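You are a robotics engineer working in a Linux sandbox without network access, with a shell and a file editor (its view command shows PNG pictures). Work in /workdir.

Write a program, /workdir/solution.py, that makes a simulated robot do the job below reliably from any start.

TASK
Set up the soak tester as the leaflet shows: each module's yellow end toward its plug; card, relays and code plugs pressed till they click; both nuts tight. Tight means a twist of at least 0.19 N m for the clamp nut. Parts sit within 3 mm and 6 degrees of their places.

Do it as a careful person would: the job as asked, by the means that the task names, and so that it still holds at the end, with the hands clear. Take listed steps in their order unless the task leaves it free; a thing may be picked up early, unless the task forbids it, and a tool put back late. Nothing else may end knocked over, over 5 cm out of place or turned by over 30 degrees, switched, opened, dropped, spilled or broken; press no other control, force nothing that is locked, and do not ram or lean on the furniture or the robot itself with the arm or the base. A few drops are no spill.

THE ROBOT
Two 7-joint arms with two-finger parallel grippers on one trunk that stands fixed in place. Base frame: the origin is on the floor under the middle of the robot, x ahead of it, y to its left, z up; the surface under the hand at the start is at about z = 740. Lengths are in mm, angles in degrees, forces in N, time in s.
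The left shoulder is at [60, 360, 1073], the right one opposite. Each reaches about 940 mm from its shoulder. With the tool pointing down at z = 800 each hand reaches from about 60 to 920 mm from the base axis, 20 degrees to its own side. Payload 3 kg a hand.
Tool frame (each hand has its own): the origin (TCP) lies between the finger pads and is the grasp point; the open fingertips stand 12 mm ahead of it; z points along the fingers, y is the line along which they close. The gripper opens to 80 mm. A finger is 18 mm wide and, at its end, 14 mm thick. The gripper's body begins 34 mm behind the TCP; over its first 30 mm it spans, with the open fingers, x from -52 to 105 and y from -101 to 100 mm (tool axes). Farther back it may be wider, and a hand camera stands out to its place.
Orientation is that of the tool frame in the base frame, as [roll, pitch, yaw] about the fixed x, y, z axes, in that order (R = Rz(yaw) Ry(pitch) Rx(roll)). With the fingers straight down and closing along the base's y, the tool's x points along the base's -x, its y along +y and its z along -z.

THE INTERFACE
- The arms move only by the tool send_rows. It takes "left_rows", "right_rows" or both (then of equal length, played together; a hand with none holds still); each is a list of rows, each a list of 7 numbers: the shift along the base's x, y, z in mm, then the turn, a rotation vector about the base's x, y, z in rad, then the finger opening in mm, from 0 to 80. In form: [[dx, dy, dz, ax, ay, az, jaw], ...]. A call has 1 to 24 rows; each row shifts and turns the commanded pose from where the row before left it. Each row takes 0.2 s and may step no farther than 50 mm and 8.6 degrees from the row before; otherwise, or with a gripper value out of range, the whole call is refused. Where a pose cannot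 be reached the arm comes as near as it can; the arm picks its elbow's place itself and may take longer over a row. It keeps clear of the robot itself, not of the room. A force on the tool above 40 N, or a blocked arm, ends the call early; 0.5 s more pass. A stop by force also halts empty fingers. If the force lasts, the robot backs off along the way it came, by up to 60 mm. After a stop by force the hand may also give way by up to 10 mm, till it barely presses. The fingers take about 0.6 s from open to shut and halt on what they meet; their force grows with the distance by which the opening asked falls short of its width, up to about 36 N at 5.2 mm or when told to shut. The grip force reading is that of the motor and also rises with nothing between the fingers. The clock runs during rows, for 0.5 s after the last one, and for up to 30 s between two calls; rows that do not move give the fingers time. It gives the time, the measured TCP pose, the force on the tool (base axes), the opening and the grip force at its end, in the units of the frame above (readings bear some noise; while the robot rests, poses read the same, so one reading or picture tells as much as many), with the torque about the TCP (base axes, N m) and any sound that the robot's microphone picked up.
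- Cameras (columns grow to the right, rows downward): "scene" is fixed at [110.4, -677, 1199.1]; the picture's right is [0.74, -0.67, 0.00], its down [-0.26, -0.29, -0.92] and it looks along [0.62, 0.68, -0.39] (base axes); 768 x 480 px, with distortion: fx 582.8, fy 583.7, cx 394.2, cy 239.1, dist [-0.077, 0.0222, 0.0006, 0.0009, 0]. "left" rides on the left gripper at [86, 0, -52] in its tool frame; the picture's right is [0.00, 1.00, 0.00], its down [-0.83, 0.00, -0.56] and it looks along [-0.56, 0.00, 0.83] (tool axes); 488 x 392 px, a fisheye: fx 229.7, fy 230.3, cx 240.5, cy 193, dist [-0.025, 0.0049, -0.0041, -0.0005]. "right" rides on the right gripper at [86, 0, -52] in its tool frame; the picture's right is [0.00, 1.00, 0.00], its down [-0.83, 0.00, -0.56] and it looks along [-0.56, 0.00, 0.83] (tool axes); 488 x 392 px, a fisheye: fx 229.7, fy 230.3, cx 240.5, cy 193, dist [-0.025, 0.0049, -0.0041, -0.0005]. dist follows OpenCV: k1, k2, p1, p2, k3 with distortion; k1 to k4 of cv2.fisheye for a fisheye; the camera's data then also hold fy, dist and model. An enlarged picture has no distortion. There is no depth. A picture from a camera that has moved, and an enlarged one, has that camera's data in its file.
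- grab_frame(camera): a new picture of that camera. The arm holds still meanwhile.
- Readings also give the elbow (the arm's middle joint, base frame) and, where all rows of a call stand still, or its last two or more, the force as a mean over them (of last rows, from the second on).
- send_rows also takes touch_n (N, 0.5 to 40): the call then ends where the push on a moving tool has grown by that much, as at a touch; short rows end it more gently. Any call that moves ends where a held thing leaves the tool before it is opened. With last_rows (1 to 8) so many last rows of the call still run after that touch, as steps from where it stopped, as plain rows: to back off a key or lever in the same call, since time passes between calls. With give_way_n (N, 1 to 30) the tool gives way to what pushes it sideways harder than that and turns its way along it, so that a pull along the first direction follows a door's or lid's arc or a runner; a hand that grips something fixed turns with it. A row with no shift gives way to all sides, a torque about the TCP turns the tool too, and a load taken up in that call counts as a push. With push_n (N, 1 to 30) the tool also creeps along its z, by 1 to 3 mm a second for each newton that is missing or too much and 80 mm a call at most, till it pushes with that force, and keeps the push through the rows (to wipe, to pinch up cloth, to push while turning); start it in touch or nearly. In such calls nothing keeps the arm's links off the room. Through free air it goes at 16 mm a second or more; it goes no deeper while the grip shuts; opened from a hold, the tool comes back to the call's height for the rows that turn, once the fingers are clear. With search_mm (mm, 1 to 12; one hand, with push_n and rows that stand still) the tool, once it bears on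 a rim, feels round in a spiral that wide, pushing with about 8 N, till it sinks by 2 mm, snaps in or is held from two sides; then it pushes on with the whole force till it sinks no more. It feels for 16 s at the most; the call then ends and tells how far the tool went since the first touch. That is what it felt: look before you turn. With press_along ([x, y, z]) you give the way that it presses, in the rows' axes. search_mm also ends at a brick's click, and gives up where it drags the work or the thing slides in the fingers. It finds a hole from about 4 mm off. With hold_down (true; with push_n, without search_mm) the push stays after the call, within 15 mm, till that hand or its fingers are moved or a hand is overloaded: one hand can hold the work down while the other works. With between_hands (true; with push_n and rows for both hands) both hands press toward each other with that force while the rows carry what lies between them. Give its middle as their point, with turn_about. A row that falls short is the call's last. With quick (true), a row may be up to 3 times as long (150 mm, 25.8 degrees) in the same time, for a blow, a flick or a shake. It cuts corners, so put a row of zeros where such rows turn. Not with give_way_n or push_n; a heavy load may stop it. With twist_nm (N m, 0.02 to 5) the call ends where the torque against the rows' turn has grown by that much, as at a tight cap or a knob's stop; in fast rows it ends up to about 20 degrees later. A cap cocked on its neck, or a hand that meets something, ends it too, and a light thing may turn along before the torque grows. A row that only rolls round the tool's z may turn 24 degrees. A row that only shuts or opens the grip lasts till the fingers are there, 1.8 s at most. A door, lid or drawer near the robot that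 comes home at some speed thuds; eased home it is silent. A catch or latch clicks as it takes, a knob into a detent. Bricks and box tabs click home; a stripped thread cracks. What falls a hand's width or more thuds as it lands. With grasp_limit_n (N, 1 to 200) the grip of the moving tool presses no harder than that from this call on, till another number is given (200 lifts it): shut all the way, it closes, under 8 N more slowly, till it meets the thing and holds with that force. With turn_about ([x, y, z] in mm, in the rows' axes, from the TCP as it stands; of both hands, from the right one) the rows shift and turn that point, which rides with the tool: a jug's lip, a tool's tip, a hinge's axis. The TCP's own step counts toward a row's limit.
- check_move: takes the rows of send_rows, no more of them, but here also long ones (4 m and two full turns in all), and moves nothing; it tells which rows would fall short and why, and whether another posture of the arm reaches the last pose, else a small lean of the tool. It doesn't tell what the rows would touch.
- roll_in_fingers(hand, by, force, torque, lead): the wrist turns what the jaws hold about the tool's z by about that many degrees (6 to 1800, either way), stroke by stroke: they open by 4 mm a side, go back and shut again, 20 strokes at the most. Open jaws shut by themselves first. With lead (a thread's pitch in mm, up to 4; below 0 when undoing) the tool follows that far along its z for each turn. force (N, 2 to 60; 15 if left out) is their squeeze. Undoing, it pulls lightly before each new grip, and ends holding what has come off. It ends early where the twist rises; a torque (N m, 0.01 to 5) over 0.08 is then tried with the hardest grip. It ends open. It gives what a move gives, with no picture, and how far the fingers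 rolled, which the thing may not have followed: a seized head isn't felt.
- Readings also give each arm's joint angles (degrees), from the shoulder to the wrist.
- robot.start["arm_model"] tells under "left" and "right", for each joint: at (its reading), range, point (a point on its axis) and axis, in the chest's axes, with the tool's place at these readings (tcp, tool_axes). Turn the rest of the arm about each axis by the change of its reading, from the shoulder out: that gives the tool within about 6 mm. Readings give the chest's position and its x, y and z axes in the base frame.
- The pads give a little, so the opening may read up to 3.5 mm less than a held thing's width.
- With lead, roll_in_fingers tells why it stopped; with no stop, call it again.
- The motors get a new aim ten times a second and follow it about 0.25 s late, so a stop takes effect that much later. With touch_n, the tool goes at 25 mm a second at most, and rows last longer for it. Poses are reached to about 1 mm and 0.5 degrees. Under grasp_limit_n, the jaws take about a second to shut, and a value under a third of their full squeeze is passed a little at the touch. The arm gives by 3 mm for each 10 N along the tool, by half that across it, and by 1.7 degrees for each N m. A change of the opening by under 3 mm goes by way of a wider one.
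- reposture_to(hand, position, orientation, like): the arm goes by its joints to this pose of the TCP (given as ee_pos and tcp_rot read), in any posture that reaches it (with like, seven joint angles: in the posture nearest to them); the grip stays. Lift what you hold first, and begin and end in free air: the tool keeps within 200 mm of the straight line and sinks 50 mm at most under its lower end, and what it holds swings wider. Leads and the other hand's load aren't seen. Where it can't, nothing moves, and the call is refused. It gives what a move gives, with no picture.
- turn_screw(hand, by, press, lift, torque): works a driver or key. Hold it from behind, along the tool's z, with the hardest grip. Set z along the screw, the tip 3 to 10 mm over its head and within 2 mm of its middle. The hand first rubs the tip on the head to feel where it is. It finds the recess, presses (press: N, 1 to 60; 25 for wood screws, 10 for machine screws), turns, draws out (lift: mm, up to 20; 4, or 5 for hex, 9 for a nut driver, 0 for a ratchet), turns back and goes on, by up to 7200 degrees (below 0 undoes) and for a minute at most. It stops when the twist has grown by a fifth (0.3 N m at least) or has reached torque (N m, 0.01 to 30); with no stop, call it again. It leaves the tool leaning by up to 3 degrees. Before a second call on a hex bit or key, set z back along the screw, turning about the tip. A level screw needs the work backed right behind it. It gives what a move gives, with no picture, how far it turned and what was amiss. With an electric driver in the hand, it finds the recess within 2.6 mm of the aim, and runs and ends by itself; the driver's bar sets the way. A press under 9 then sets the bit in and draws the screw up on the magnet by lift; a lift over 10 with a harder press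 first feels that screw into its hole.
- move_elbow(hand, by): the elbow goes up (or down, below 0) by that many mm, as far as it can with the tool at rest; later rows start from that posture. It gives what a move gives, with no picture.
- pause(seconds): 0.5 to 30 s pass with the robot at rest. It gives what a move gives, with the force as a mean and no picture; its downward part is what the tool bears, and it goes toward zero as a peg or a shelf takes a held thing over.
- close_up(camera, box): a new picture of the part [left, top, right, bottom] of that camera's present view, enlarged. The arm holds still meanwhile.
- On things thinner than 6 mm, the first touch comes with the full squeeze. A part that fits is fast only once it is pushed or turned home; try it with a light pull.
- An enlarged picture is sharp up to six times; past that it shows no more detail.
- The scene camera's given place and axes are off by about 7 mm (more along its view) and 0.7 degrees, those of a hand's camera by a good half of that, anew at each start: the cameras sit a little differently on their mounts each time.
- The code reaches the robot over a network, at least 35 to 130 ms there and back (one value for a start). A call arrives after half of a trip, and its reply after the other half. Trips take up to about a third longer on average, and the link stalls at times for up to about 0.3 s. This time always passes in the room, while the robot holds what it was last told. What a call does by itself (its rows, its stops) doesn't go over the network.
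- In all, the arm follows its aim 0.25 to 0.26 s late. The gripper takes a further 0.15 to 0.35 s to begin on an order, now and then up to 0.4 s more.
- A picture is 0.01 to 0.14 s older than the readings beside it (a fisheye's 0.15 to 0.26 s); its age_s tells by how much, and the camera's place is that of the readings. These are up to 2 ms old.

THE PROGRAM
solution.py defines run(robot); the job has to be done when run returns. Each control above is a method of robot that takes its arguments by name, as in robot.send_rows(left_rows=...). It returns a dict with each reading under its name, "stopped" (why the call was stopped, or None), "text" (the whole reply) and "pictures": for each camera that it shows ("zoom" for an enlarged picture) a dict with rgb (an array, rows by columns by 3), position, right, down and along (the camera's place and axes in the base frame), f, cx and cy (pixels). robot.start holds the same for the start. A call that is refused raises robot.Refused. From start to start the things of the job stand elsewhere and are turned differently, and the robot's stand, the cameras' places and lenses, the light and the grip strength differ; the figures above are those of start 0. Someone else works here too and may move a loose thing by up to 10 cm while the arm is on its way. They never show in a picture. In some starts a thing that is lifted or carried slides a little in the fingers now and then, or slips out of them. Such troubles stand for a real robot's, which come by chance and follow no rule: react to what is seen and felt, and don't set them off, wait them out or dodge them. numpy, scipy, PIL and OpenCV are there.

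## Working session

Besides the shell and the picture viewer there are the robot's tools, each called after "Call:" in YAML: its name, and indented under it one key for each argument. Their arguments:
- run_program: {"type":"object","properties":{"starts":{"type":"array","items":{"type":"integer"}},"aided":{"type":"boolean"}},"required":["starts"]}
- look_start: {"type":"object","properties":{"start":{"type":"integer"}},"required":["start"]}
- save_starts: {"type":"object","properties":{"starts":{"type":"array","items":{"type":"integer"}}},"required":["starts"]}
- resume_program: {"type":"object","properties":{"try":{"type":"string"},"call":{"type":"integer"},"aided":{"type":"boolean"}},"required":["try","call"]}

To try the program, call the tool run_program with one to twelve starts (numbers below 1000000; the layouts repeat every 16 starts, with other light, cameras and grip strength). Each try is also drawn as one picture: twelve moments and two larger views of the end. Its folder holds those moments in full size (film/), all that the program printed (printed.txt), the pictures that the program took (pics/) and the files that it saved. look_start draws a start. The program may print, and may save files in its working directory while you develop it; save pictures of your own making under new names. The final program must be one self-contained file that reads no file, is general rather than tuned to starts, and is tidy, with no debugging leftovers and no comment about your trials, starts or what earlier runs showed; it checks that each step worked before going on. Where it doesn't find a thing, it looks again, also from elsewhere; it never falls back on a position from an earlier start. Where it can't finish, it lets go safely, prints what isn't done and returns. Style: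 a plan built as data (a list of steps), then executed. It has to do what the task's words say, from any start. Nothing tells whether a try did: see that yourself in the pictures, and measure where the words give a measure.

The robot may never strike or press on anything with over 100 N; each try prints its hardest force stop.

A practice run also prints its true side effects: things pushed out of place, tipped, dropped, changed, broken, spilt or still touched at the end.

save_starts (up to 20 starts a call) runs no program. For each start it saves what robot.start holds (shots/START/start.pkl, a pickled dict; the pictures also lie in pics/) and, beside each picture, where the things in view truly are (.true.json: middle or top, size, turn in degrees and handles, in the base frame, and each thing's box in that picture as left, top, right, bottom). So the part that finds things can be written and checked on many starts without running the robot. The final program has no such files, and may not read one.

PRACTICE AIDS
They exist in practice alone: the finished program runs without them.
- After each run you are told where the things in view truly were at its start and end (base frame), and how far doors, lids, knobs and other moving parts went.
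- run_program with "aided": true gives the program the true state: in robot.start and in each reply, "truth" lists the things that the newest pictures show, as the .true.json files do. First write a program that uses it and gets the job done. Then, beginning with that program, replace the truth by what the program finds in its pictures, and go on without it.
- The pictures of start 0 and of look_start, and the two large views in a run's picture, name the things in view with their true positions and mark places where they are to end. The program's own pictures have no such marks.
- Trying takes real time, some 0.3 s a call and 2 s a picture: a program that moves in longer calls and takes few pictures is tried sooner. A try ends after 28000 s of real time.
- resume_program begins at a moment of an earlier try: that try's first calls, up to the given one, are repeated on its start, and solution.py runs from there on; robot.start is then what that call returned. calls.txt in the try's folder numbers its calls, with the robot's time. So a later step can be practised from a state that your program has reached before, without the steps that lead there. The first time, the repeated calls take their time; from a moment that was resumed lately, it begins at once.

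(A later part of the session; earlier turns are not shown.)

```bash
cd /workdir; ls; wc -l src/*.py; cat build.sh; cat src/a_base.py
```

```text
build.sh
bundle.py
cal0res.pkl
lg
lib0.py
meas.py
mk_strays.py
mont.py
off.py
pics
resume.py
runs
shots
solution.py
src
src_016
start0
t.py
t2.py
t3.py
t4.py
t5.py
t6.py
t7.py
vis0.py
   434 src/a_base.py
   176 src/b_tester.py
   271 src/c_parts.py
   168 src/c_strays.py
   323 src/d_plan.py
    70 src/dev_drop.py
    33 src/dev_fault.py
    22 src/dev_reach.py
    50 src/dev_rec.py
    16 src/dev_run.py
    20 src/dev_run1.py
   625 src/e_cell.py
   187 src/e_exp.py
   387 src/old_a_base.py
   515 src/old_e_cell.py
  3297 total
#!/bin/bash
cd /workdir
if [ "$1" = final ]; then cat src/a_base.py src/b_tester.py src/c_parts.py src/c_strays.py src/d_plan.py src/e_cell.py | grep -v '#DBG' > solution.py
else cat src/a_base.py src/dev_rec.py src/b_tester.py src/c_parts.py src/c_strays.py src/d_plan.py src/e_cell.py src/${MAIN:-dev_run}.py > solution.py; fi
sed -i "s/^SKIP = 0/SKIP = ${SKIP:-0}/" solution.py
python -m pyflakes solution.py 2>/dev/null; mkdir -p /tmp/chk; cd /tmp/chk; python -c "import sys; sys.path.insert(0,'/workdir'); sys.dont_write_bytecode=True; import solution"
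"""Sets up the soak tester: sockets, modules, card, relays, code plugs, clamp bar and nuts.

Lengths are in mm and angles in degrees; poses are 4 x 4 matrices. Once an arm has found the tester
it works in the tester's frame: on the circuit board, in the middle of the row of sockets, with x
toward the card slot and y to the left. A part's frame lies in the middle of its underside and is
parallel to the tester's when the part is seated.
"""
from collections import defaultdict
from contextlib import suppress
from dataclasses import dataclass, replace
from functools import cache
from itertools import combinations, islice, product

import cv2
import numpy as np
from scipy.ndimage import gaussian_filter1d
from scipy.optimize import least_squares
from scipy.spatial import ConvexHull
from scipy.spatial.transform import Rotation


class Trouble(Exception):
    """A step went wrong in a way that another attempt may mend."""


class OutOfReach(Trouble):
    """An arm fell short of a pose."""


# ---------------------------------------------------------------- geometry

def shift(x=0.0, y=0.0, z=0.0):
    pose = np.eye(4)
    pose[:3, 3] = x, y, z
    return pose


def turn(x=0.0, y=0.0, z=0.0):
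    """The pose for a rotation vector in degrees."""
    pose = np.eye(4)
    pose[:3, :3] = cv2.Rodrigues(np.radians([x, y, z]))[0]
    return pose


def nudge(v):
    return shift(*v[:3]) @ turn(*v[3:6])


def inverse(pose):
    return np.linalg.inv(pose)


def apply(pose, points):
    return np.asarray(points, float) @ pose[:3, :3].T + pose[:3, 3]


def turn_of(pose):
    return np.degrees(Rotation.from_matrix(pose[:3, :3]).as_rotvec())


def wrap(angle, middle=0.0, period=360.0):
    return (angle - middle + period / 2) % period - period / 2 + middle


def yaw_of(pose):
    return np.degrees(np.arctan2(pose[1, 0] - pose[0, 1], pose[0, 0] + pose[1, 1]))


def tilt_of(pose):
    return np.degrees(np.arccos(np.clip(pose[2, 2], -1, 1)))


def gap(a, b):
    return np.linalg.norm(a[:3, 3] - b[:3, 3])


def angle_between(a, b):
    return np.linalg.norm(turn_of(inverse(a) @ b))


def rect(x, y, sx, sy):
    return np.array([[-1, -1], [1, -1], [1, 1], [-1, 1]]) * [sx / 2, sy / 2] + [x, y]


def circle(x, y, diameter, n=24):
    a = np.arange(n) * 2 * np.pi / n
    return np.c_[np.cos(a), np.sin(a)] * diameter / 2 + [x, y]


def prism(outline, *heights):
    return np.vstack([np.c_[outline, np.full(len(outline), float(z))] for z in heights])


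@dataclass
class Box:
    """A solid block; its upright edges may be rounded."""
    pose: np.ndarray
    half: np.ndarray
    radius: float = 0.0

    def at(self, pose):
        return Box(pose @ self.pose, self.half, self.radius)

    def corners(self):
        return apply(self.pose, np.array(list(product((-1, 1), repeat=3))) * self.half)

    def local(self, points):
        return (points - self.pose[:3, 3]) @ self.pose[:3, :3]

    def distance(self, points):
        """How far each point is outside the block; below zero within it."""
        q = np.abs(self.local(points)) - self.half + [self.radius, self.radius, 0]
        across = np.hypot(*np.maximum(q[:, :2], 0).T) + np.minimum(q[:, :2].max(1), 0) - self.radius
        return np.hypot(np.maximum(across, 0), np.maximum(q[:, 2], 0)) + np.minimum(np.maximum(across, q[:, 2]), 0)

    def entry(self, eye, points, grow):
        """Where each ray from the eye enters the block, as a share of the way to its point."""
        start = self.local(eye)
        way = self.local(points) - start + 1e-9
        half = np.maximum(self.half + grow - np.array([0.2, 0.2, 0]) * self.radius, 0.1)
        a, b = (-half - start) / way, (half - start) / way
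        near, far = np.minimum(a, b).max(1), np.maximum(a, b).min(1)
        return np.where((near < far) & (near > 0), near, np.inf)


def block(x, y, sx, sy, low, high):
    return Box(shift(x, y, (low + high) / 2), np.array([sx, sy, high - low]) / 2)


def post(x, y, diameter, low, high):
    return Box(shift(x, y, (low + high) / 2), np.array([diameter, diameter, high - low]) / 2, diameter / 2)


# ---------------------------------------------------------------- the hand

DOWN = np.diag([-1.0, 1.0, -1.0, 1.0])
MOUNT = np.array([[0, -0.82667, -0.56269, 86.3], [1, 0, 0, 0], [0, -0.56269, 0.82667, -51.5], [0, 0, 0, 1]])
TIP = 12.0
PALM = [block(0, 0, 42, 204, -120, -34), block(-41.5, 0, 23, 36, -82, -44), block(93, 0, 38, 36, -84, -46)]
WRIST = post(0, 0, 100, -210, -115)
POSTURE = (0, -16, 0, 144, 0, 52, 0)


def tool_pose(position, yaw=0.0, lean=0.0):
    """Fingers down, turned by yaw; a positive lean swings them away from the camera's side."""
    return shift(*position) @ turn(z=yaw) @ turn(y=-lean) @ DOWN


def fingers(opening):
    """The blocks of both fingers in the tool's frame: the pad, and the shank that slants outward."""
    steps = ((18, 0, 14.5, -6, TIP), (21, 0, 20, -16, -6), (21, 4, 26.5, -34, -16))
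    return [block(0, side * (opening + inner + outer) / 2, width, outer - inner, low, high)
            for side in (-1, 1) for width, inner, outer, low, high in steps]


# ---------------------------------------------------------------- pictures

class View:
    """A picture, with the poses of its camera and of the hand that carries it."""

    def __init__(self, picture, arm):
        self.data = picture
        self.gain = arm.gain  #DBG
        self.rgb = np.asarray(picture['rgb'], np.float32) * np.asarray(arm.gain, np.float32)
        u, _, vt = np.linalg.svd(np.stack([picture['right'], picture['down'], picture['along']], 1))
        given = shift(*picture['position'])
        given[:3, :3] = u @ vt
        self.given = inverse(arm.frame) @ given
        self.camera = self.given @ arm.correction
        self.tool = self.given @ inverse(MOUNT)
        self.opening = float(arm.reading('width'))
        self.size = np.array(self.rgb.shape[1::-1])
        self._tones, self._colours = {}, None

    @property
    def eye(self):
        return self.camera[:3, 3]

    def project(self, points, camera=None):
        camera = self.camera if camera is None else camera
        p = (np.atleast_2d(points) - camera[:3, 3]) @ camera[:3, :3]
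        d = self.data
        if d.get('model') == 'fisheye':
            r = np.maximum(np.hypot(p[:, 0], p[:, 1]), 1e-9)
            t = np.minimum(np.arctan2(r, p[:, 2]), 1.5)
            scale = t * np.polyval([*d['dist'][::-1], 1], t * t) / r
        else:
            scale = 1 / np.maximum(p[:, 2], 1.0)
        return p[:, :2] * scale[:, None] * [d['f'], d.get('fy', d['f'])] + [d['cx'], d['cy']]

    def on_level(self, pixels, z):
        """The points at height z that these pixels show."""
        d = self.data
        q = (np.atleast_2d(pixels) - [d['cx'], d['cy']]) / [d['f'], d.get('fy', d['f'])]
        if d.get('model') == 'fisheye':
            t = r = np.maximum(np.hypot(*q.T), 1e-9)
            for _ in range(4):
                t = r / np.polyval([*d['dist'][::-1], 1], t * t)
            q = q * (np.tan(np.minimum(t, 1.5)) / r)[:, None]
        rays = np.c_[q, np.ones(len(q))] @ self.camera[:3, :3].T
        return self.eye + rays * ((z - self.eye[2]) / np.minimum(rays[:, 2], -1e-3))[:, None]

    def inside(self, pixels, margin=0.0):
        return np.all((pixels >= margin) & (pixels <= self.size - 1 - margin), axis=-1)

    def pixels_per_mm(self, point):
        p = (point - self.eye) @ self.camera[:3, :3]
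        return self.data['f'] / max(np.linalg.norm(p) if self.data.get('model') == 'fisheye' else p[2], 1.0)

    def hand(self):
        return [box.at(self.tool) for box in fingers(self.opening) + PALM[:1]]

    def tone(self, weights):
        if weights not in self._tones:
            self._tones[weights] = self.rgb @ np.array(weights, np.float32)
        return self._tones[weights]

    def colour(self, name):
        """A mask of the pixels that have this colour; the bench is mid grey."""
        if self._colours is None:
            hue, chroma, value = cv2.split(cv2.cvtColor(cv2.GaussianBlur(self.rgb, (0, 0), 0.8), cv2.COLOR_RGB2HSV))
            hue, lit = wrap(hue, 150), value > 45
            cell = max(1.0, 4 * self.pixels_per_mm(self.on_level(self.size / 2, 0)[0]))
            coarse = cv2.resize(np.minimum(value, 255).astype(np.uint8), None, fx=1 / cell, fy=1 / cell)
            around = cv2.resize(cv2.medianBlur(coarse, 15), value.shape[::-1])
            self._colours = {
                'red': (np.abs(hue + 2) < 11) & (chroma > 0.42) & lit,
                'orange': (np.abs(hue - 19) < 10) & (chroma > 0.42) & lit,
                'tan': (np.abs(hue - 39) < 11) & (chroma > 0.2) & (chroma < 0.6) & (value > 65),
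                'yellow': (np.abs(hue - 47) < 11) & (chroma > 0.52) & lit,
                'gold': cv2.dilate(np.uint8((np.abs(hue - 42) < 15) & (chroma > 0.3) & lit), np.ones((7, 7))),
                'green': (np.abs(hue - 140) < 35) & (chroma > 0.3) & (value > 25),
                'blue': (np.abs(hue - 218) < 20) & (chroma > 0.42) & (value > 30),
                'black': (value < 58) & (chroma * value < 22),
                'dark': (value < 88) & (chroma * value < 22),
                'white': cv2.morphologyEx(np.uint8((value > 1.22 * around) & (chroma < 0.17)), cv2.MORPH_OPEN,
                                          cv2.getStructuringElement(cv2.MORPH_ELLIPSE, (int(cell) | 1,) * 2))}
        return self._colours[name].astype(np.uint8)

    def covered(self, boxes):
        """A mask of the pixels that these blocks cover."""
        mask = np.zeros(self.rgb.shape[:2], np.uint8)
        for box in boxes:
            corners = box.corners()
            if ((corners - self.eye) @ self.camera[:3, 2]).max() > 20:
                cv2.fillConvexPoly(mask, cv2.convexHull(np.clip(self.project(corners), -9999, 9999).astype(np.int32)), 1)
        return mask

    def profiles(self, weights, pixels, normals, offsets, half_width=2.0):
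        """The tone along each normal, averaged over a short stretch of the edge."""
        along = normals[:, ::-1] * [-1, 1]
        side = np.linspace(-half_width, half_width, 5)
        q = (pixels[:, None, None] + normals[:, None, None] * offsets[:, None, None]
             + along[:, None, None] * side[:, None]).astype(np.float32).reshape(len(pixels), -1, 2)
        values = cv2.remap(self.tone(weights), q[..., 0], q[..., 1], cv2.INTER_LINEAR,
                           borderMode=cv2.BORDER_REPLICATE)
        return values.reshape(len(pixels), len(offsets), -1).mean(2)

    def flat(self, plane, xs, ys):
        """The picture laid flat on a plane's x-y grid, and where on that grid it shows anything."""
        x, y = np.meshgrid(xs, ys, indexing='ij')
        q = self.project(apply(plane, np.c_[x.ravel(), y.ravel(), np.zeros(x.size)]))
        q = np.clip(q, -50, 2000).astype(np.float32).reshape(*x.shape, 2)
        return cv2.remap(self.rgb, q[..., 0], q[..., 1], cv2.INTER_LINEAR), self.inside(q, 1)


def peaks(response, offsets):
    """For each row: the offset of the highest value, that value, and whether it is a true peak."""
    rows = np.arange(len(response))
    i = np.clip(response.argmax(1), 1, len(offsets) - 2)
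    a, b, c = response[rows, i - 1], response[rows, i], response[rows, i + 1]
    true = (b >= a) & (b >= c)
    part = np.where(true, (a - c) / (2 * (a - 2 * b + c) - 1e-9), 0)
    return offsets[i] + part * (offsets[1] - offsets[0]), b, true


# ---------------------------------------------------------------- arms

SCATTER = 0.3


class Arm:
    """One arm with its gripper and camera. Its poses are those that its camera's data give.

    Rows are steps from the commanded pose, which no reading tells: the aim is the estimate of it,
    and the doubt that estimate's variance. The tool comes to rest within SCATTER of it.
    """

    def __init__(self, robot, name):
        self.robot, self.name = robot, name
        self.side = 1 if name == 'left' else -1
        self.frame, self.correction, self.gain = np.eye(4), np.eye(4), np.ones(3)
        self.shoulder = np.array([60.0, 360.0 * self.side, 1073.0])
        self.reply = robot.start
        self.jaw, self.overhang, self.heard = 80.0, 0.0, ''
        self.bias, self.bias_count = np.zeros(3), 0
        self.first_picture = robot.start['pictures'][name]
        self.view_of(self.first_picture)
        self.aim, self.doubt = self.pose, SCATTER ** 2

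    def work_in(self, frame):
        """From now on poses are taken in this frame."""
        self.frame, self.aim = self.frame @ frame, inverse(frame) @ self.aim
        self.shoulder = apply(inverse(frame), self.shoulder)

    def reading(self, what):
        return np.array(self.reply[f'{self.name}_{what}'], float)

    @property
    def pose(self):
        pose = shift(*(self.reading('ee_pos') + self.bias))
        pose[:3, :3] = Rotation.from_euler('xyz', self.reading('tcp_rot'), degrees=True).as_matrix()
        return inverse(self.frame) @ pose

    def view_of(self, picture):
        view = View(picture, self)
        self.bias_count = min(self.bias_count + 1, 12)
        self.bias = self.bias + self.frame[:3, :3] @ (view.tool - self.pose)[:3, 3] / self.bias_count
        return view

    def picture(self):
        return self.view_of(self.robot.grab_frame(camera=self.name)['pictures'][self.name])

    def lens(self, tool):
        """A stand-in view with this camera's lens, for telling where things will show."""
        view = View(self.first_picture, self)
        view.tool, view.camera = tool, tool @ MOUNT @ self.correction
        return view

    def close_up(self, points, margin=8.0):
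        """An enlarged picture of these points."""
        lens = self.lens(self.pose)
        q = np.clip(lens.project(points), 0, lens.size)
        half = int(np.clip(np.ptp(q, axis=0).max() / 2 + margin, 41, 150))
        middle = np.clip((q.min(0) + q.max(0)) // 2, half, lens.size - half)
        box = [int(v) for v in (*(middle - half), *(middle + half))]
        return self.view_of(self.robot.close_up(camera=self.name, box=box)['pictures']['zoom'])

    def stretch(self, pose):
        """How far the wrist is from the shoulder at a pose, and the last joint's angle there."""
        x, y, z = (self.shoulder - pose[:3, 3]) @ pose[:3, :3]
        return np.hypot(z + 207, np.hypot(x, y) - 88), wrap(self.side * np.degrees(np.arctan2(y, x)), -45)

    def reaches(self, pose, limit=709.0):
        length, joint = self.stretch(pose)
        return length < limit and -185 < joint < 105

    def twisted(self):
        """Whether the elbow has worked its way far round."""
        return np.abs(self.reading('joint angles')[[0, 2]]).max() > 70

    def stroke(self, pose):
        """The turns about the vertical, from a pose, that make up the wrist's longest clockwise stroke."""
        middle = -58 * self.side - yaw_of(pose @ DOWN)
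        return middle + np.linspace(125, -125, 22)

    def between(self, a, b, fractions):
        """Poses on the way from a to b; the wrist turns the way round that its range allows."""
        yaws = [wrap(yaw_of(p @ DOWN), -50 * self.side) for p in (a, b)]
        tilts = [turn_of(p @ DOWN @ turn(z=-yaw)) for p, yaw in zip((a, b), yaws)]
        ends = np.c_[[a[:3, 3], b[:3, 3]], tilts, yaws]
        return [shift(*v[:3]) @ turn(*v[3:6]) @ turn(z=v[6]) @ DOWN
                for v in (ends[0] + (ends[1] - ends[0]) * f for f in fractions)]

    def path(self, goals, step):
        """Poses through the goals in turn, with a soft start and stop on the longer legs."""
        poses, start = [], self.aim
        for goal in goals:
            way = self.between(start, goal, np.linspace(0, 1, 5))
            angle = sum(angle_between(p, q) for p, q in zip(way, way[1:]))
            n = int(np.ceil(max(gap(start, goal) / step, angle / 7.5, 1)))
            sizes = np.r_[0.4, np.ones(n), 0.4] if step > 10 and n > 1 else np.ones(n)
            poses += self.between(start, goal, np.cumsum(sizes) / sizes.sum())
            start = goal
        return poses

    def command(self, name, **arguments):
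        try:
            self.reply = getattr(self.robot, name)(**arguments)
        except self.robot.Refused as refusal:
            raise Trouble(f'a move was refused: {refusal}') from None
        self.heard += str(self.reply.get('heard', ''))

    def restart(self):
        """After a stop the robot goes on from where the tool stands."""
        self.aim, self.doubt = self.pose, SCATTER ** 2

    def play(self, poses, **options):
        """Sends the poses as rows. Returns why they were stopped, or None."""
        axes = self.frame[:3, :3]
        for first in range(0, len(poses), 24):
            batch = poses[first:first + 24]
            rows = [np.r_[axes @ (b - a)[:3, 3], axes @ np.radians(turn_of(b @ inverse(a))), self.jaw]
                    for a, b in zip([self.aim, *batch], batch)]
            self.command('send_rows', **{f'{self.name}_rows': (np.round(rows, 6) + 0.0).tolist()}, **options)
            self.aim = batch[-1]
            if self.reply['stopped'] or 'out of reach' in self.reply['text']:
                self.restart()
                return self.reply['stopped'] or 'out of reach'
        return None

    def move(self, *goals, step=40.0, jaw=None, **options):
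        """Goes through free air and comes to rest; the readings then refine the aim."""
        self.jaw = self.jaw if jaw is None else float(np.clip(jaw, 0, 80))
        self.doubt += 0.005 + 0.3 * min(gap(self.aim, goals[-1]) / 200, 1)
        poses = self.path(goals, step)
        stopped = self.play(poses + poses[-1:] * 2, **options)
        if stopped:
            raise (OutOfReach if stopped == 'out of reach' else Trouble)(f'the {self.name} arm was stopped: {stopped}')
        if np.linalg.norm(self.reading('wrist_force')) < 4:
            share = self.doubt / (self.doubt + SCATTER ** 2) if gap(self.aim, self.pose) < 2 else 1
            self.aim, self.doubt = self.between(self.aim, self.pose, [share])[0], share * SCATTER ** 2

    def feel(self, depth, force, step=1.0):
        """Goes straight down by depth or until the push has grown by force, and eases the push.

        Tells whether it met something.
        """
        start, doubt = self.aim, self.doubt
        n = int(np.ceil(max(depth, step) / step))
        stopped = self.play([shift(z=-depth * (k + 1) / n) @ start for k in range(n)], touch_n=force)
        if stopped and 'as much as was asked' not in stopped:
            raise Trouble(f'the {self.name} arm was stopped: {stopped}')
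        here = shift(z=self.pose[2, 3] - start[2, 3]) @ start
        if stopped:
            self.aim, self.doubt = here, doubt
        elif here[2, 3] > self.aim[2, 3] + 1.2:
            self.play([here, here])
        return self.aim is here

    def set_jaw(self, opening):
        self.jaw = float(np.clip(opening, 0, 80))
        self.play([self.aim] * 5)
        return float(self.reading('width'))
```

```bash
cd /workdir; cat src/d_plan.py
```

```text
# ---------------------------------------------------------------- grips, clearance and routes

@dataclass
class Handling:
    """How a kind of part is held and put in.

    tips: heights of the fingertips over its underside, the best first; offsets: shifts of the grip
    along the pads; entry: how far over its seat it first meets its guides; drop: from how far over
    its seat it may be let go.
    """
    tips: tuple
    entry: float
    offsets: tuple = (0,)
    drop: float = 0.0
    clicks: bool = False
    rolls: tuple = (0,)


HANDLING = {SOCKET: Handling((3, 5), 7.2, (0, 6, -6), drop=3.0),
            MODULE: Handling((2.8,), 2.8, (0, 3, -3), drop=0.75),
            CARD: Handling((28,), 6.5, clicks=True),
            RELAY: Handling((6, 10, 14.5), 6.7, (0, 3, -3), clicks=True),
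            BAR: Handling((17,), STUD_TOP, (0, 25, -25, 50, -50, 70, -70, 90, -90), rolls=(0, 8, 14, 20, 26, 30)),
            NUT: Handling((4, 8), STUD_TOP - 34),
            **{kind: Handling((4, 8, 12), 6.7, (0, 3, -3), clicks=True) for kind in PLUGS}}


@dataclass
class Grip:
    """The tool's pose in a part's frame, the width between the pads and what speaks against it.

    A rough grip will do for carrying but not for putting in. A rolled one holds the part by two of
    its edges, and the hand comes and goes at that slant.
    """
    tool: np.ndarray
    width: float
    cost: float
    rough: bool

    def back(self, pose, height):
        """The tool's pose when it is drawn back from a part at this pose."""
        across = pose[:3, :3] @ self.tool[:3, 1]
        way = UP - across * across[2]
        return shift(*way * height / way[2])

    def centred(self, held):
        """The pose in the hand after the pads have squared the part up and brought it to their middle."""
        middle = apply(held, self.tool[:3, 3])
        squaring = np.degrees(np.cross(held[:3, :3] @ self.tool[:3, 1], [0, 1, 0]))
        return shift(middle[0], 0, middle[2]) @ turn(*squaring) @ shift(*-middle) @ held


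def grips_of(kind):
    how, grips = HANDLING[kind], []
    yaws = (0, 90, 180, 270)[:{1: 4, 2: 2}.get(len(kind.turns), 1)]
    leans = (0, 4, 8, 12, 16, 20, 25, 30, 35, 40)
    for yaw, lean, tip, offset, roll in product(yaws, {*leans, *(-a for a in leans)}, how.tips, how.offsets,
                                                {*how.rolls, *(-a for a in how.rolls)}):
        width = kind.size[1 if yaw % 180 == 0 else 0]
        if width > 70 or (kind is BAR and abs(lean) > 8):
            continue
        a = np.radians(abs(lean))
        height = tip + TIP * np.cos(a) + 9 * np.sin(a)
        tool = turn(z=yaw) @ shift(offset, 0, height) @ turn(x=roll) @ tool_pose((0, 0, 0), 0, lean)
        cost = ((lean / 12) ** 2 + (roll / 10) ** 2 + 8 * (tip - how.tips[0]) / (kind.size[2] - tip)
                + 14 * abs(offset) / max(kind.size[:2]))
        rough = bool(roll or abs(offset) > 30 or kind is NUT and lean)
        grips.append(Grip(tool, width + min(abs(roll) / 7, 2.6), cost, rough))
    return sorted(grips, key=lambda grip: grip.cost)


def grips_all_round(kind, pose):
    """Grips from above across any two of a part's faces that stand about upright at this pose."""
    grips, shifts = [], np.array(list(product(np.arange(-9, 9.1, 1.5), np.arange(0, 20, 1.5))))
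    pieces = [box for box in kind.solids if box.half.prod() > 0.2 * kind.solids[0].half.prod()]
    pieces += [CARD.box] * (kind is CARD)
    for piece, (across, first, second) in product(pieces, (np.roll(np.eye(3), k, axis=0) for k in range(3))):
        width, centre = 2 * across @ piece.half, piece.pose[:3, 3]
        if not 6 < width < 70 or abs(pose[2, :3] @ across) > 0.5:
            continue
        face = np.array(list(product(np.arange(-29.5, 30), repeat=2))) @ [first, second]
        for side in (-0.5, 0.5):
            face = face[np.min([box.distance(centre + face + side * width * across) for box in kind.solids], 0) < 0.45]
        for sign, angle in product((1, -1), np.radians(range(0, 360, 5))):
            along, axes = first * np.cos(angle) + second * np.sin(angle), shift(*centre)
            axes[:3, :3] = np.c_[np.cross(sign * across, along), sign * across, along]
            if pose[2, :3] @ along > -0.5:
                continue
            spots = face @ axes[:3, [0, 2]]
            touched = (np.abs(spots + shifts[:, None] - [0, 3]) < 9).all(2)
            for (x, z), area, moment in zip(shifts, touched.sum(1), touched @ spots):
                if area >= 24:
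                    cost = 400 / min(area, 160) + np.linalg.norm(moment) / area / 2 + (x / 8) ** 2 + abs(centre[1]) / 20
                    grips.append(Grip(axes @ shift(-x, 0, -z), width, cost, True))
    return grips


def skin(box, spacing):
    """Points all over a block's faces."""
    grids = [np.linspace(-1, 1, int(np.ceil(2 * h / spacing)) + 1) for h in box.half]
    points = np.stack(np.meshgrid(*grids), -1).reshape(-1, 3)
    return apply(box.pose, points[np.abs(points).max(1) > 0.999] * box.half)


def hand_skin():
    """Points on the hand: place when shut, side that they open to, and berth to give."""
    rows = []
    for box in fingers(0):
        points = skin(box, 3.5)
        berth = 0.0 if box.pose[2, 3] > 0 else 0.5
        rows.append(np.c_[points, np.tile([np.sign(box.pose[1, 3]), berth], (len(points), 1))])
    for box in [*PALM, WRIST]:
        points = skin(box, 7)
        points = points[box.distance(points) < 3]
        rows.append(np.c_[points, np.tile([0, 3.0], (len(points), 1))])
    return np.vstack(rows)


HAND = hand_skin()
HAND_CORNERS = np.vstack([np.c_[box.corners(), np.full(8, berth)]
                          for boxes, berth in ((fingers(30), 0.0), (PALM, 3.0)) for box in boxes])
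GRIPS = {kind: grips_of(kind) for kind in KINDS}
SKINS = {kind: np.vstack([skin(box, 4) for box in kind.solids]) for kind in KINDS}


def room_round(points, berths, solids, enough):
    """The least clearance between the points and the bench or solids, as far as it is under enough."""
    least = min(enough, np.min(points[:, 2] - BENCH - berths))
    for box in solids:
        near = (np.abs(points - box.pose[:3, 3]) < np.abs(box.pose[:3, :3]) @ box.half + enough + 3).all(1)
        if near.any():
            least = min(least, np.min(box.distance(points[near]) - berths[near]))
    return least


def room_for_hand(tool, opening, solids, enough=5.0):
    points = apply(tool, HAND[:, :3] + np.outer(HAND[:, 3], [0, opening / 2, 0]))
    near = [box for box in solids if np.linalg.norm(box.pose[:3, 3] - tool[:3, 3]) - np.linalg.norm(box.half) < 200]
    top = max([BENCH] + [box.pose[2, 3] + np.abs(box.pose[2, :3]) @ box.half for box in near])
    low = points[:, 2] < top + enough + 3
    return room_round(points[low], HAND[low, 4], near, enough) if low.any() else enough


def room_for_part(kind, pose, solids, enough=5.0):
    points = apply(pose, SKINS[kind])
    return room_round(points, np.zeros(len(points)), solids, enough)


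@dataclass(eq=False)
class Part:
    kind: Kind
    pose: np.ndarray
    seated: bool = False

    @property
    def astray(self):
        """Whether it neither stands on the bench nor sits in its seat."""
        return not self.seated and (tilt_of(self.pose) > 6 or self.pose[2, 3] > BENCH + 9)


@dataclass
class Leg:
    """One carry: the arm takes the part at its start pose with a grip and brings it to the goal.

    The play is by how much wider than the grip the fingers are as they come down.
    """
    cost: float
    arm: Arm
    part: Part
    grip: Grip
    start: np.ndarray
    goal: np.ndarray
    final: bool
    play: float = 9.0


def stance(arm, kind, grip, pose, solids, at_seat):
    """The cost of holding a part at a pose with this grip, and the best of the part's like turns."""
    best = (np.inf, None)
    lift, play = (HANDLING[kind].drop, 4) if at_seat else (0, 7)
    for yaw in kind.turns:
        turned = pose @ turn(z=yaw)
        tool = turned @ grip.tool
        if arm.reaches(tool):
            cost = (max(arm.stretch(tool)[0] - 700, 0) / 6) ** 2 + (yaw_of(tool @ DOWN) / 80) ** 2
            if cost < best[0]:
                room = room_for_hand(shift(z=lift) @ tool, grip.width + play, solids)
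                if room >= 0.5 and cost + 6 / room - 1.2 < best[0]:
                    best = (cost + 6 / room - 1.2, turned)
    return best


def best_leg(arms, part, goal, solids, final, bound):
    """The cheapest carry of a part to a goal, if one costs less than the bound."""
    best = None
    for grip, arm in product(GRIPS[part.kind], arms):
        if grip.cost >= bound:
            break
        if final and grip.rough:
            continue
        if not any(arm.reaches(goal @ turn(z=yaw) @ grip.tool) for yaw in part.kind.turns[:2]):
            continue
        taking, start = stance(arm, part.kind, grip, part.pose, solids, False)
        if grip.cost + taking < bound:
            putting, end = stance(arm, part.kind, grip, goal, solids, final)
            if grip.cost + taking + putting < bound:
                bound = grip.cost + taking + putting
                best = Leg(bound, arm, part, grip, start, end, final)
    return best


def free_spots(kind, solids, near):
    """A few places on the bench in front of the tester with room for the part, the handiest first."""
    spots = []
    for x, y in product(range(-190 if kind is not BAR else -150, -100, 20), range(-180, 181, 20)):
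        pose = shift(x, y, BENCH)
        points = apply(pose, SKINS[kind][::5])
        room = min(box.distance(points).min() for box in solids)
        if room > 12:
            spots.append((np.hypot(x - near[0], y - near[1]) / 12 - min(room, 42), pose))
    chosen = []
    for _, pose in sorted(spots, key=lambda spot: spot[0]):
        if len(chosen) < 4 and all(gap(pose, other) > 55 for other in chosen):
            chosen.append(pose)
    return chosen


def settling(kind, up):
    """The cost of letting a part go with this direction of its own upward: the quarter turns that it
    then still lacks, and how far it tips before it lies. The card has to lie with its chips up."""
    if kind is CARD:
        return np.inf if abs(up[0]) < 0.08 or up[2] < -0.2 else 40 * (up[0] > 0) + 15 * (1 - abs(up[0]))
    _, aside, down = np.argsort(np.abs(up))
    slant = np.arccos(min(abs(up[down]), 1)) / np.arctan2(kind.size[aside], kind.size[down])
    if slant > 0.55 or kind is BAR and abs(up[1]) > 0.05:
        return np.inf
    return 40 * (1 - np.sign(up[2]) * (down == 2)) + 30 * slant ** 2


@cache
def ways_to_lie(kind, axis):
    """Poses on the bench, turned about one of the part's axes, and what it costs to let it go in each."""
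    poses = [turn(x=90 * (axis == 2)) @ turn(*np.eye(3)[axis] * angle) for angle in range(0, 360, 5)]
    poses = [grounded(kind, shift(*-kind.middle(pose)) @ pose) for pose in poses]
    return np.array(poses), np.array([settling(kind, pose[2, :3]) for pose in poses])


def strain(tools):
    """The cost of the hand's lean and nearness to the bench at each of these poses."""
    room = (tools[:, 2, :3] @ HAND_CORNERS[:, :3].T - HAND_CORNERS[:, 3]).min(1) + tools[:, 2, 3] - BENCH
    return np.where((room > 0.8) & (tools[:, 2, 2] < -0.48), 6 * (1 + tools[:, 2, 2]) + 3 / np.clip(room, 0.8, 3), np.inf)


def best_way_to_lie(kind, grip):
    poses, costs = ways_to_lie(kind, int(np.abs(grip.tool[:3, 1]).argmax()))
    costs = costs + strain(poses @ grip.tool)
    return costs.min(), poses[costs.argmin()]


def places_to_lie(arm, kind, grip, lying, solids, near):
    """Free places for a part that is let go at this slant, with room for the hand, the handiest first."""
    places = []
    for x, y, yaw in product((-190, -160, -130), range(-240, 241, 40), range(0, 360, 30)):
        pose = shift(x, y) @ turn(z=yaw) @ lying
        tool = pose @ grip.tool
        if arm.reaches(tool, 690):
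            awkward = abs(arm.stretch(tool)[0] - 590) / 40 + abs(arm.stretch(tool)[1] + 40) / 60
            places.append((np.hypot(x - near[0], y - near[1]) / 60 + awkward, pose))
    for berth in (45, 25, 10):
        for _, pose in sorted(places, key=lambda place: place[0]):
            points = apply(pose, SKINS[kind][::5])
            if (points[:, 0].min() > -235 and min(box.distance(points).min() for box in solids) > berth
                    and room_for_hand(shift(z=5) @ pose @ grip.tool, grip.width + 7, solids, 6) > 5):
                yield pose


def best_play(part, grip, solids):
    """The most room that the fingers can have on both their sides as they come down round a part,
    and by how much wider than the grip they are opened for it."""
    solids = solids + [box.at(part.pose) for box in part.kind.solids]
    best = (-np.inf, None)
    for play in (8, 6, 4):
        if best[0] < play / 2 - 0.6:
            best = max(best, (room_for_hand(part.pose @ grip.tool, grip.width + play, solids), play))
    return best


def righting_legs(arms, part, solids):
    """Carries that bring a part to a free place and as near to upright as the hand's lean allows."""
    kind, options = part.kind, []
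    for grip in grips_all_round(kind, part.pose):
        cost = grip.cost + strain((part.pose @ grip.tool)[None])[0]
        if cost < np.inf and any(arm.reaches(part.pose @ grip.tool) for arm in arms):
            letting_go, lying = best_way_to_lie(kind, grip)
            options.append((cost + letting_go, grip, lying))
    legs = []
    for cost, grip, lying in sorted(options, key=lambda option: option[0]):
        if cost > min([leg.cost for leg in legs], default=1e9):
            break
        if room_for_hand(part.pose @ grip.tool, grip.width + 4, solids, 0.6) > 0.5:
            room, play = best_play(part, grip, solids)
            legs += [Leg(cost + 10 / room, arm, part, grip, part.pose, lying, False, play)
                     for arm in arms if room >= 0.5 and arm.reaches(part.pose @ grip.tool)]
    for leg in sorted(legs, key=lambda leg: leg.cost):
        for goal in islice(places_to_lie(leg.arm, kind, leg.grip, leg.goal, solids, part.pose[:2, 3]), 12):
            yield replace(leg, goal=goal)


def flat_card_leg(arms, part, seat, solids):
    """A carry of a fallen card straight to its slot: the hand leans one way here and the other way there."""
    best, bound = None, np.inf
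    for grip in grips_all_round(CARD, part.pose):
        ends = np.array([part.pose, seat]) @ grip.tool
        cost = grip.cost + strain(ends).sum()
        for arm in arms:
            if grip.width > 55 and cost < bound and all(map(arm.reaches, ends)):
                rooms = np.array([room_for_hand(tool, grip.width + 8, solids) for tool in ends])
                if rooms.min() >= 0.5 and cost + (3 / rooms).sum() < bound:
                    bound = cost + (3 / rooms).sum()
                    best = Leg(bound, arm, part, grip, part.pose, seat, True, 8)
    return best
```

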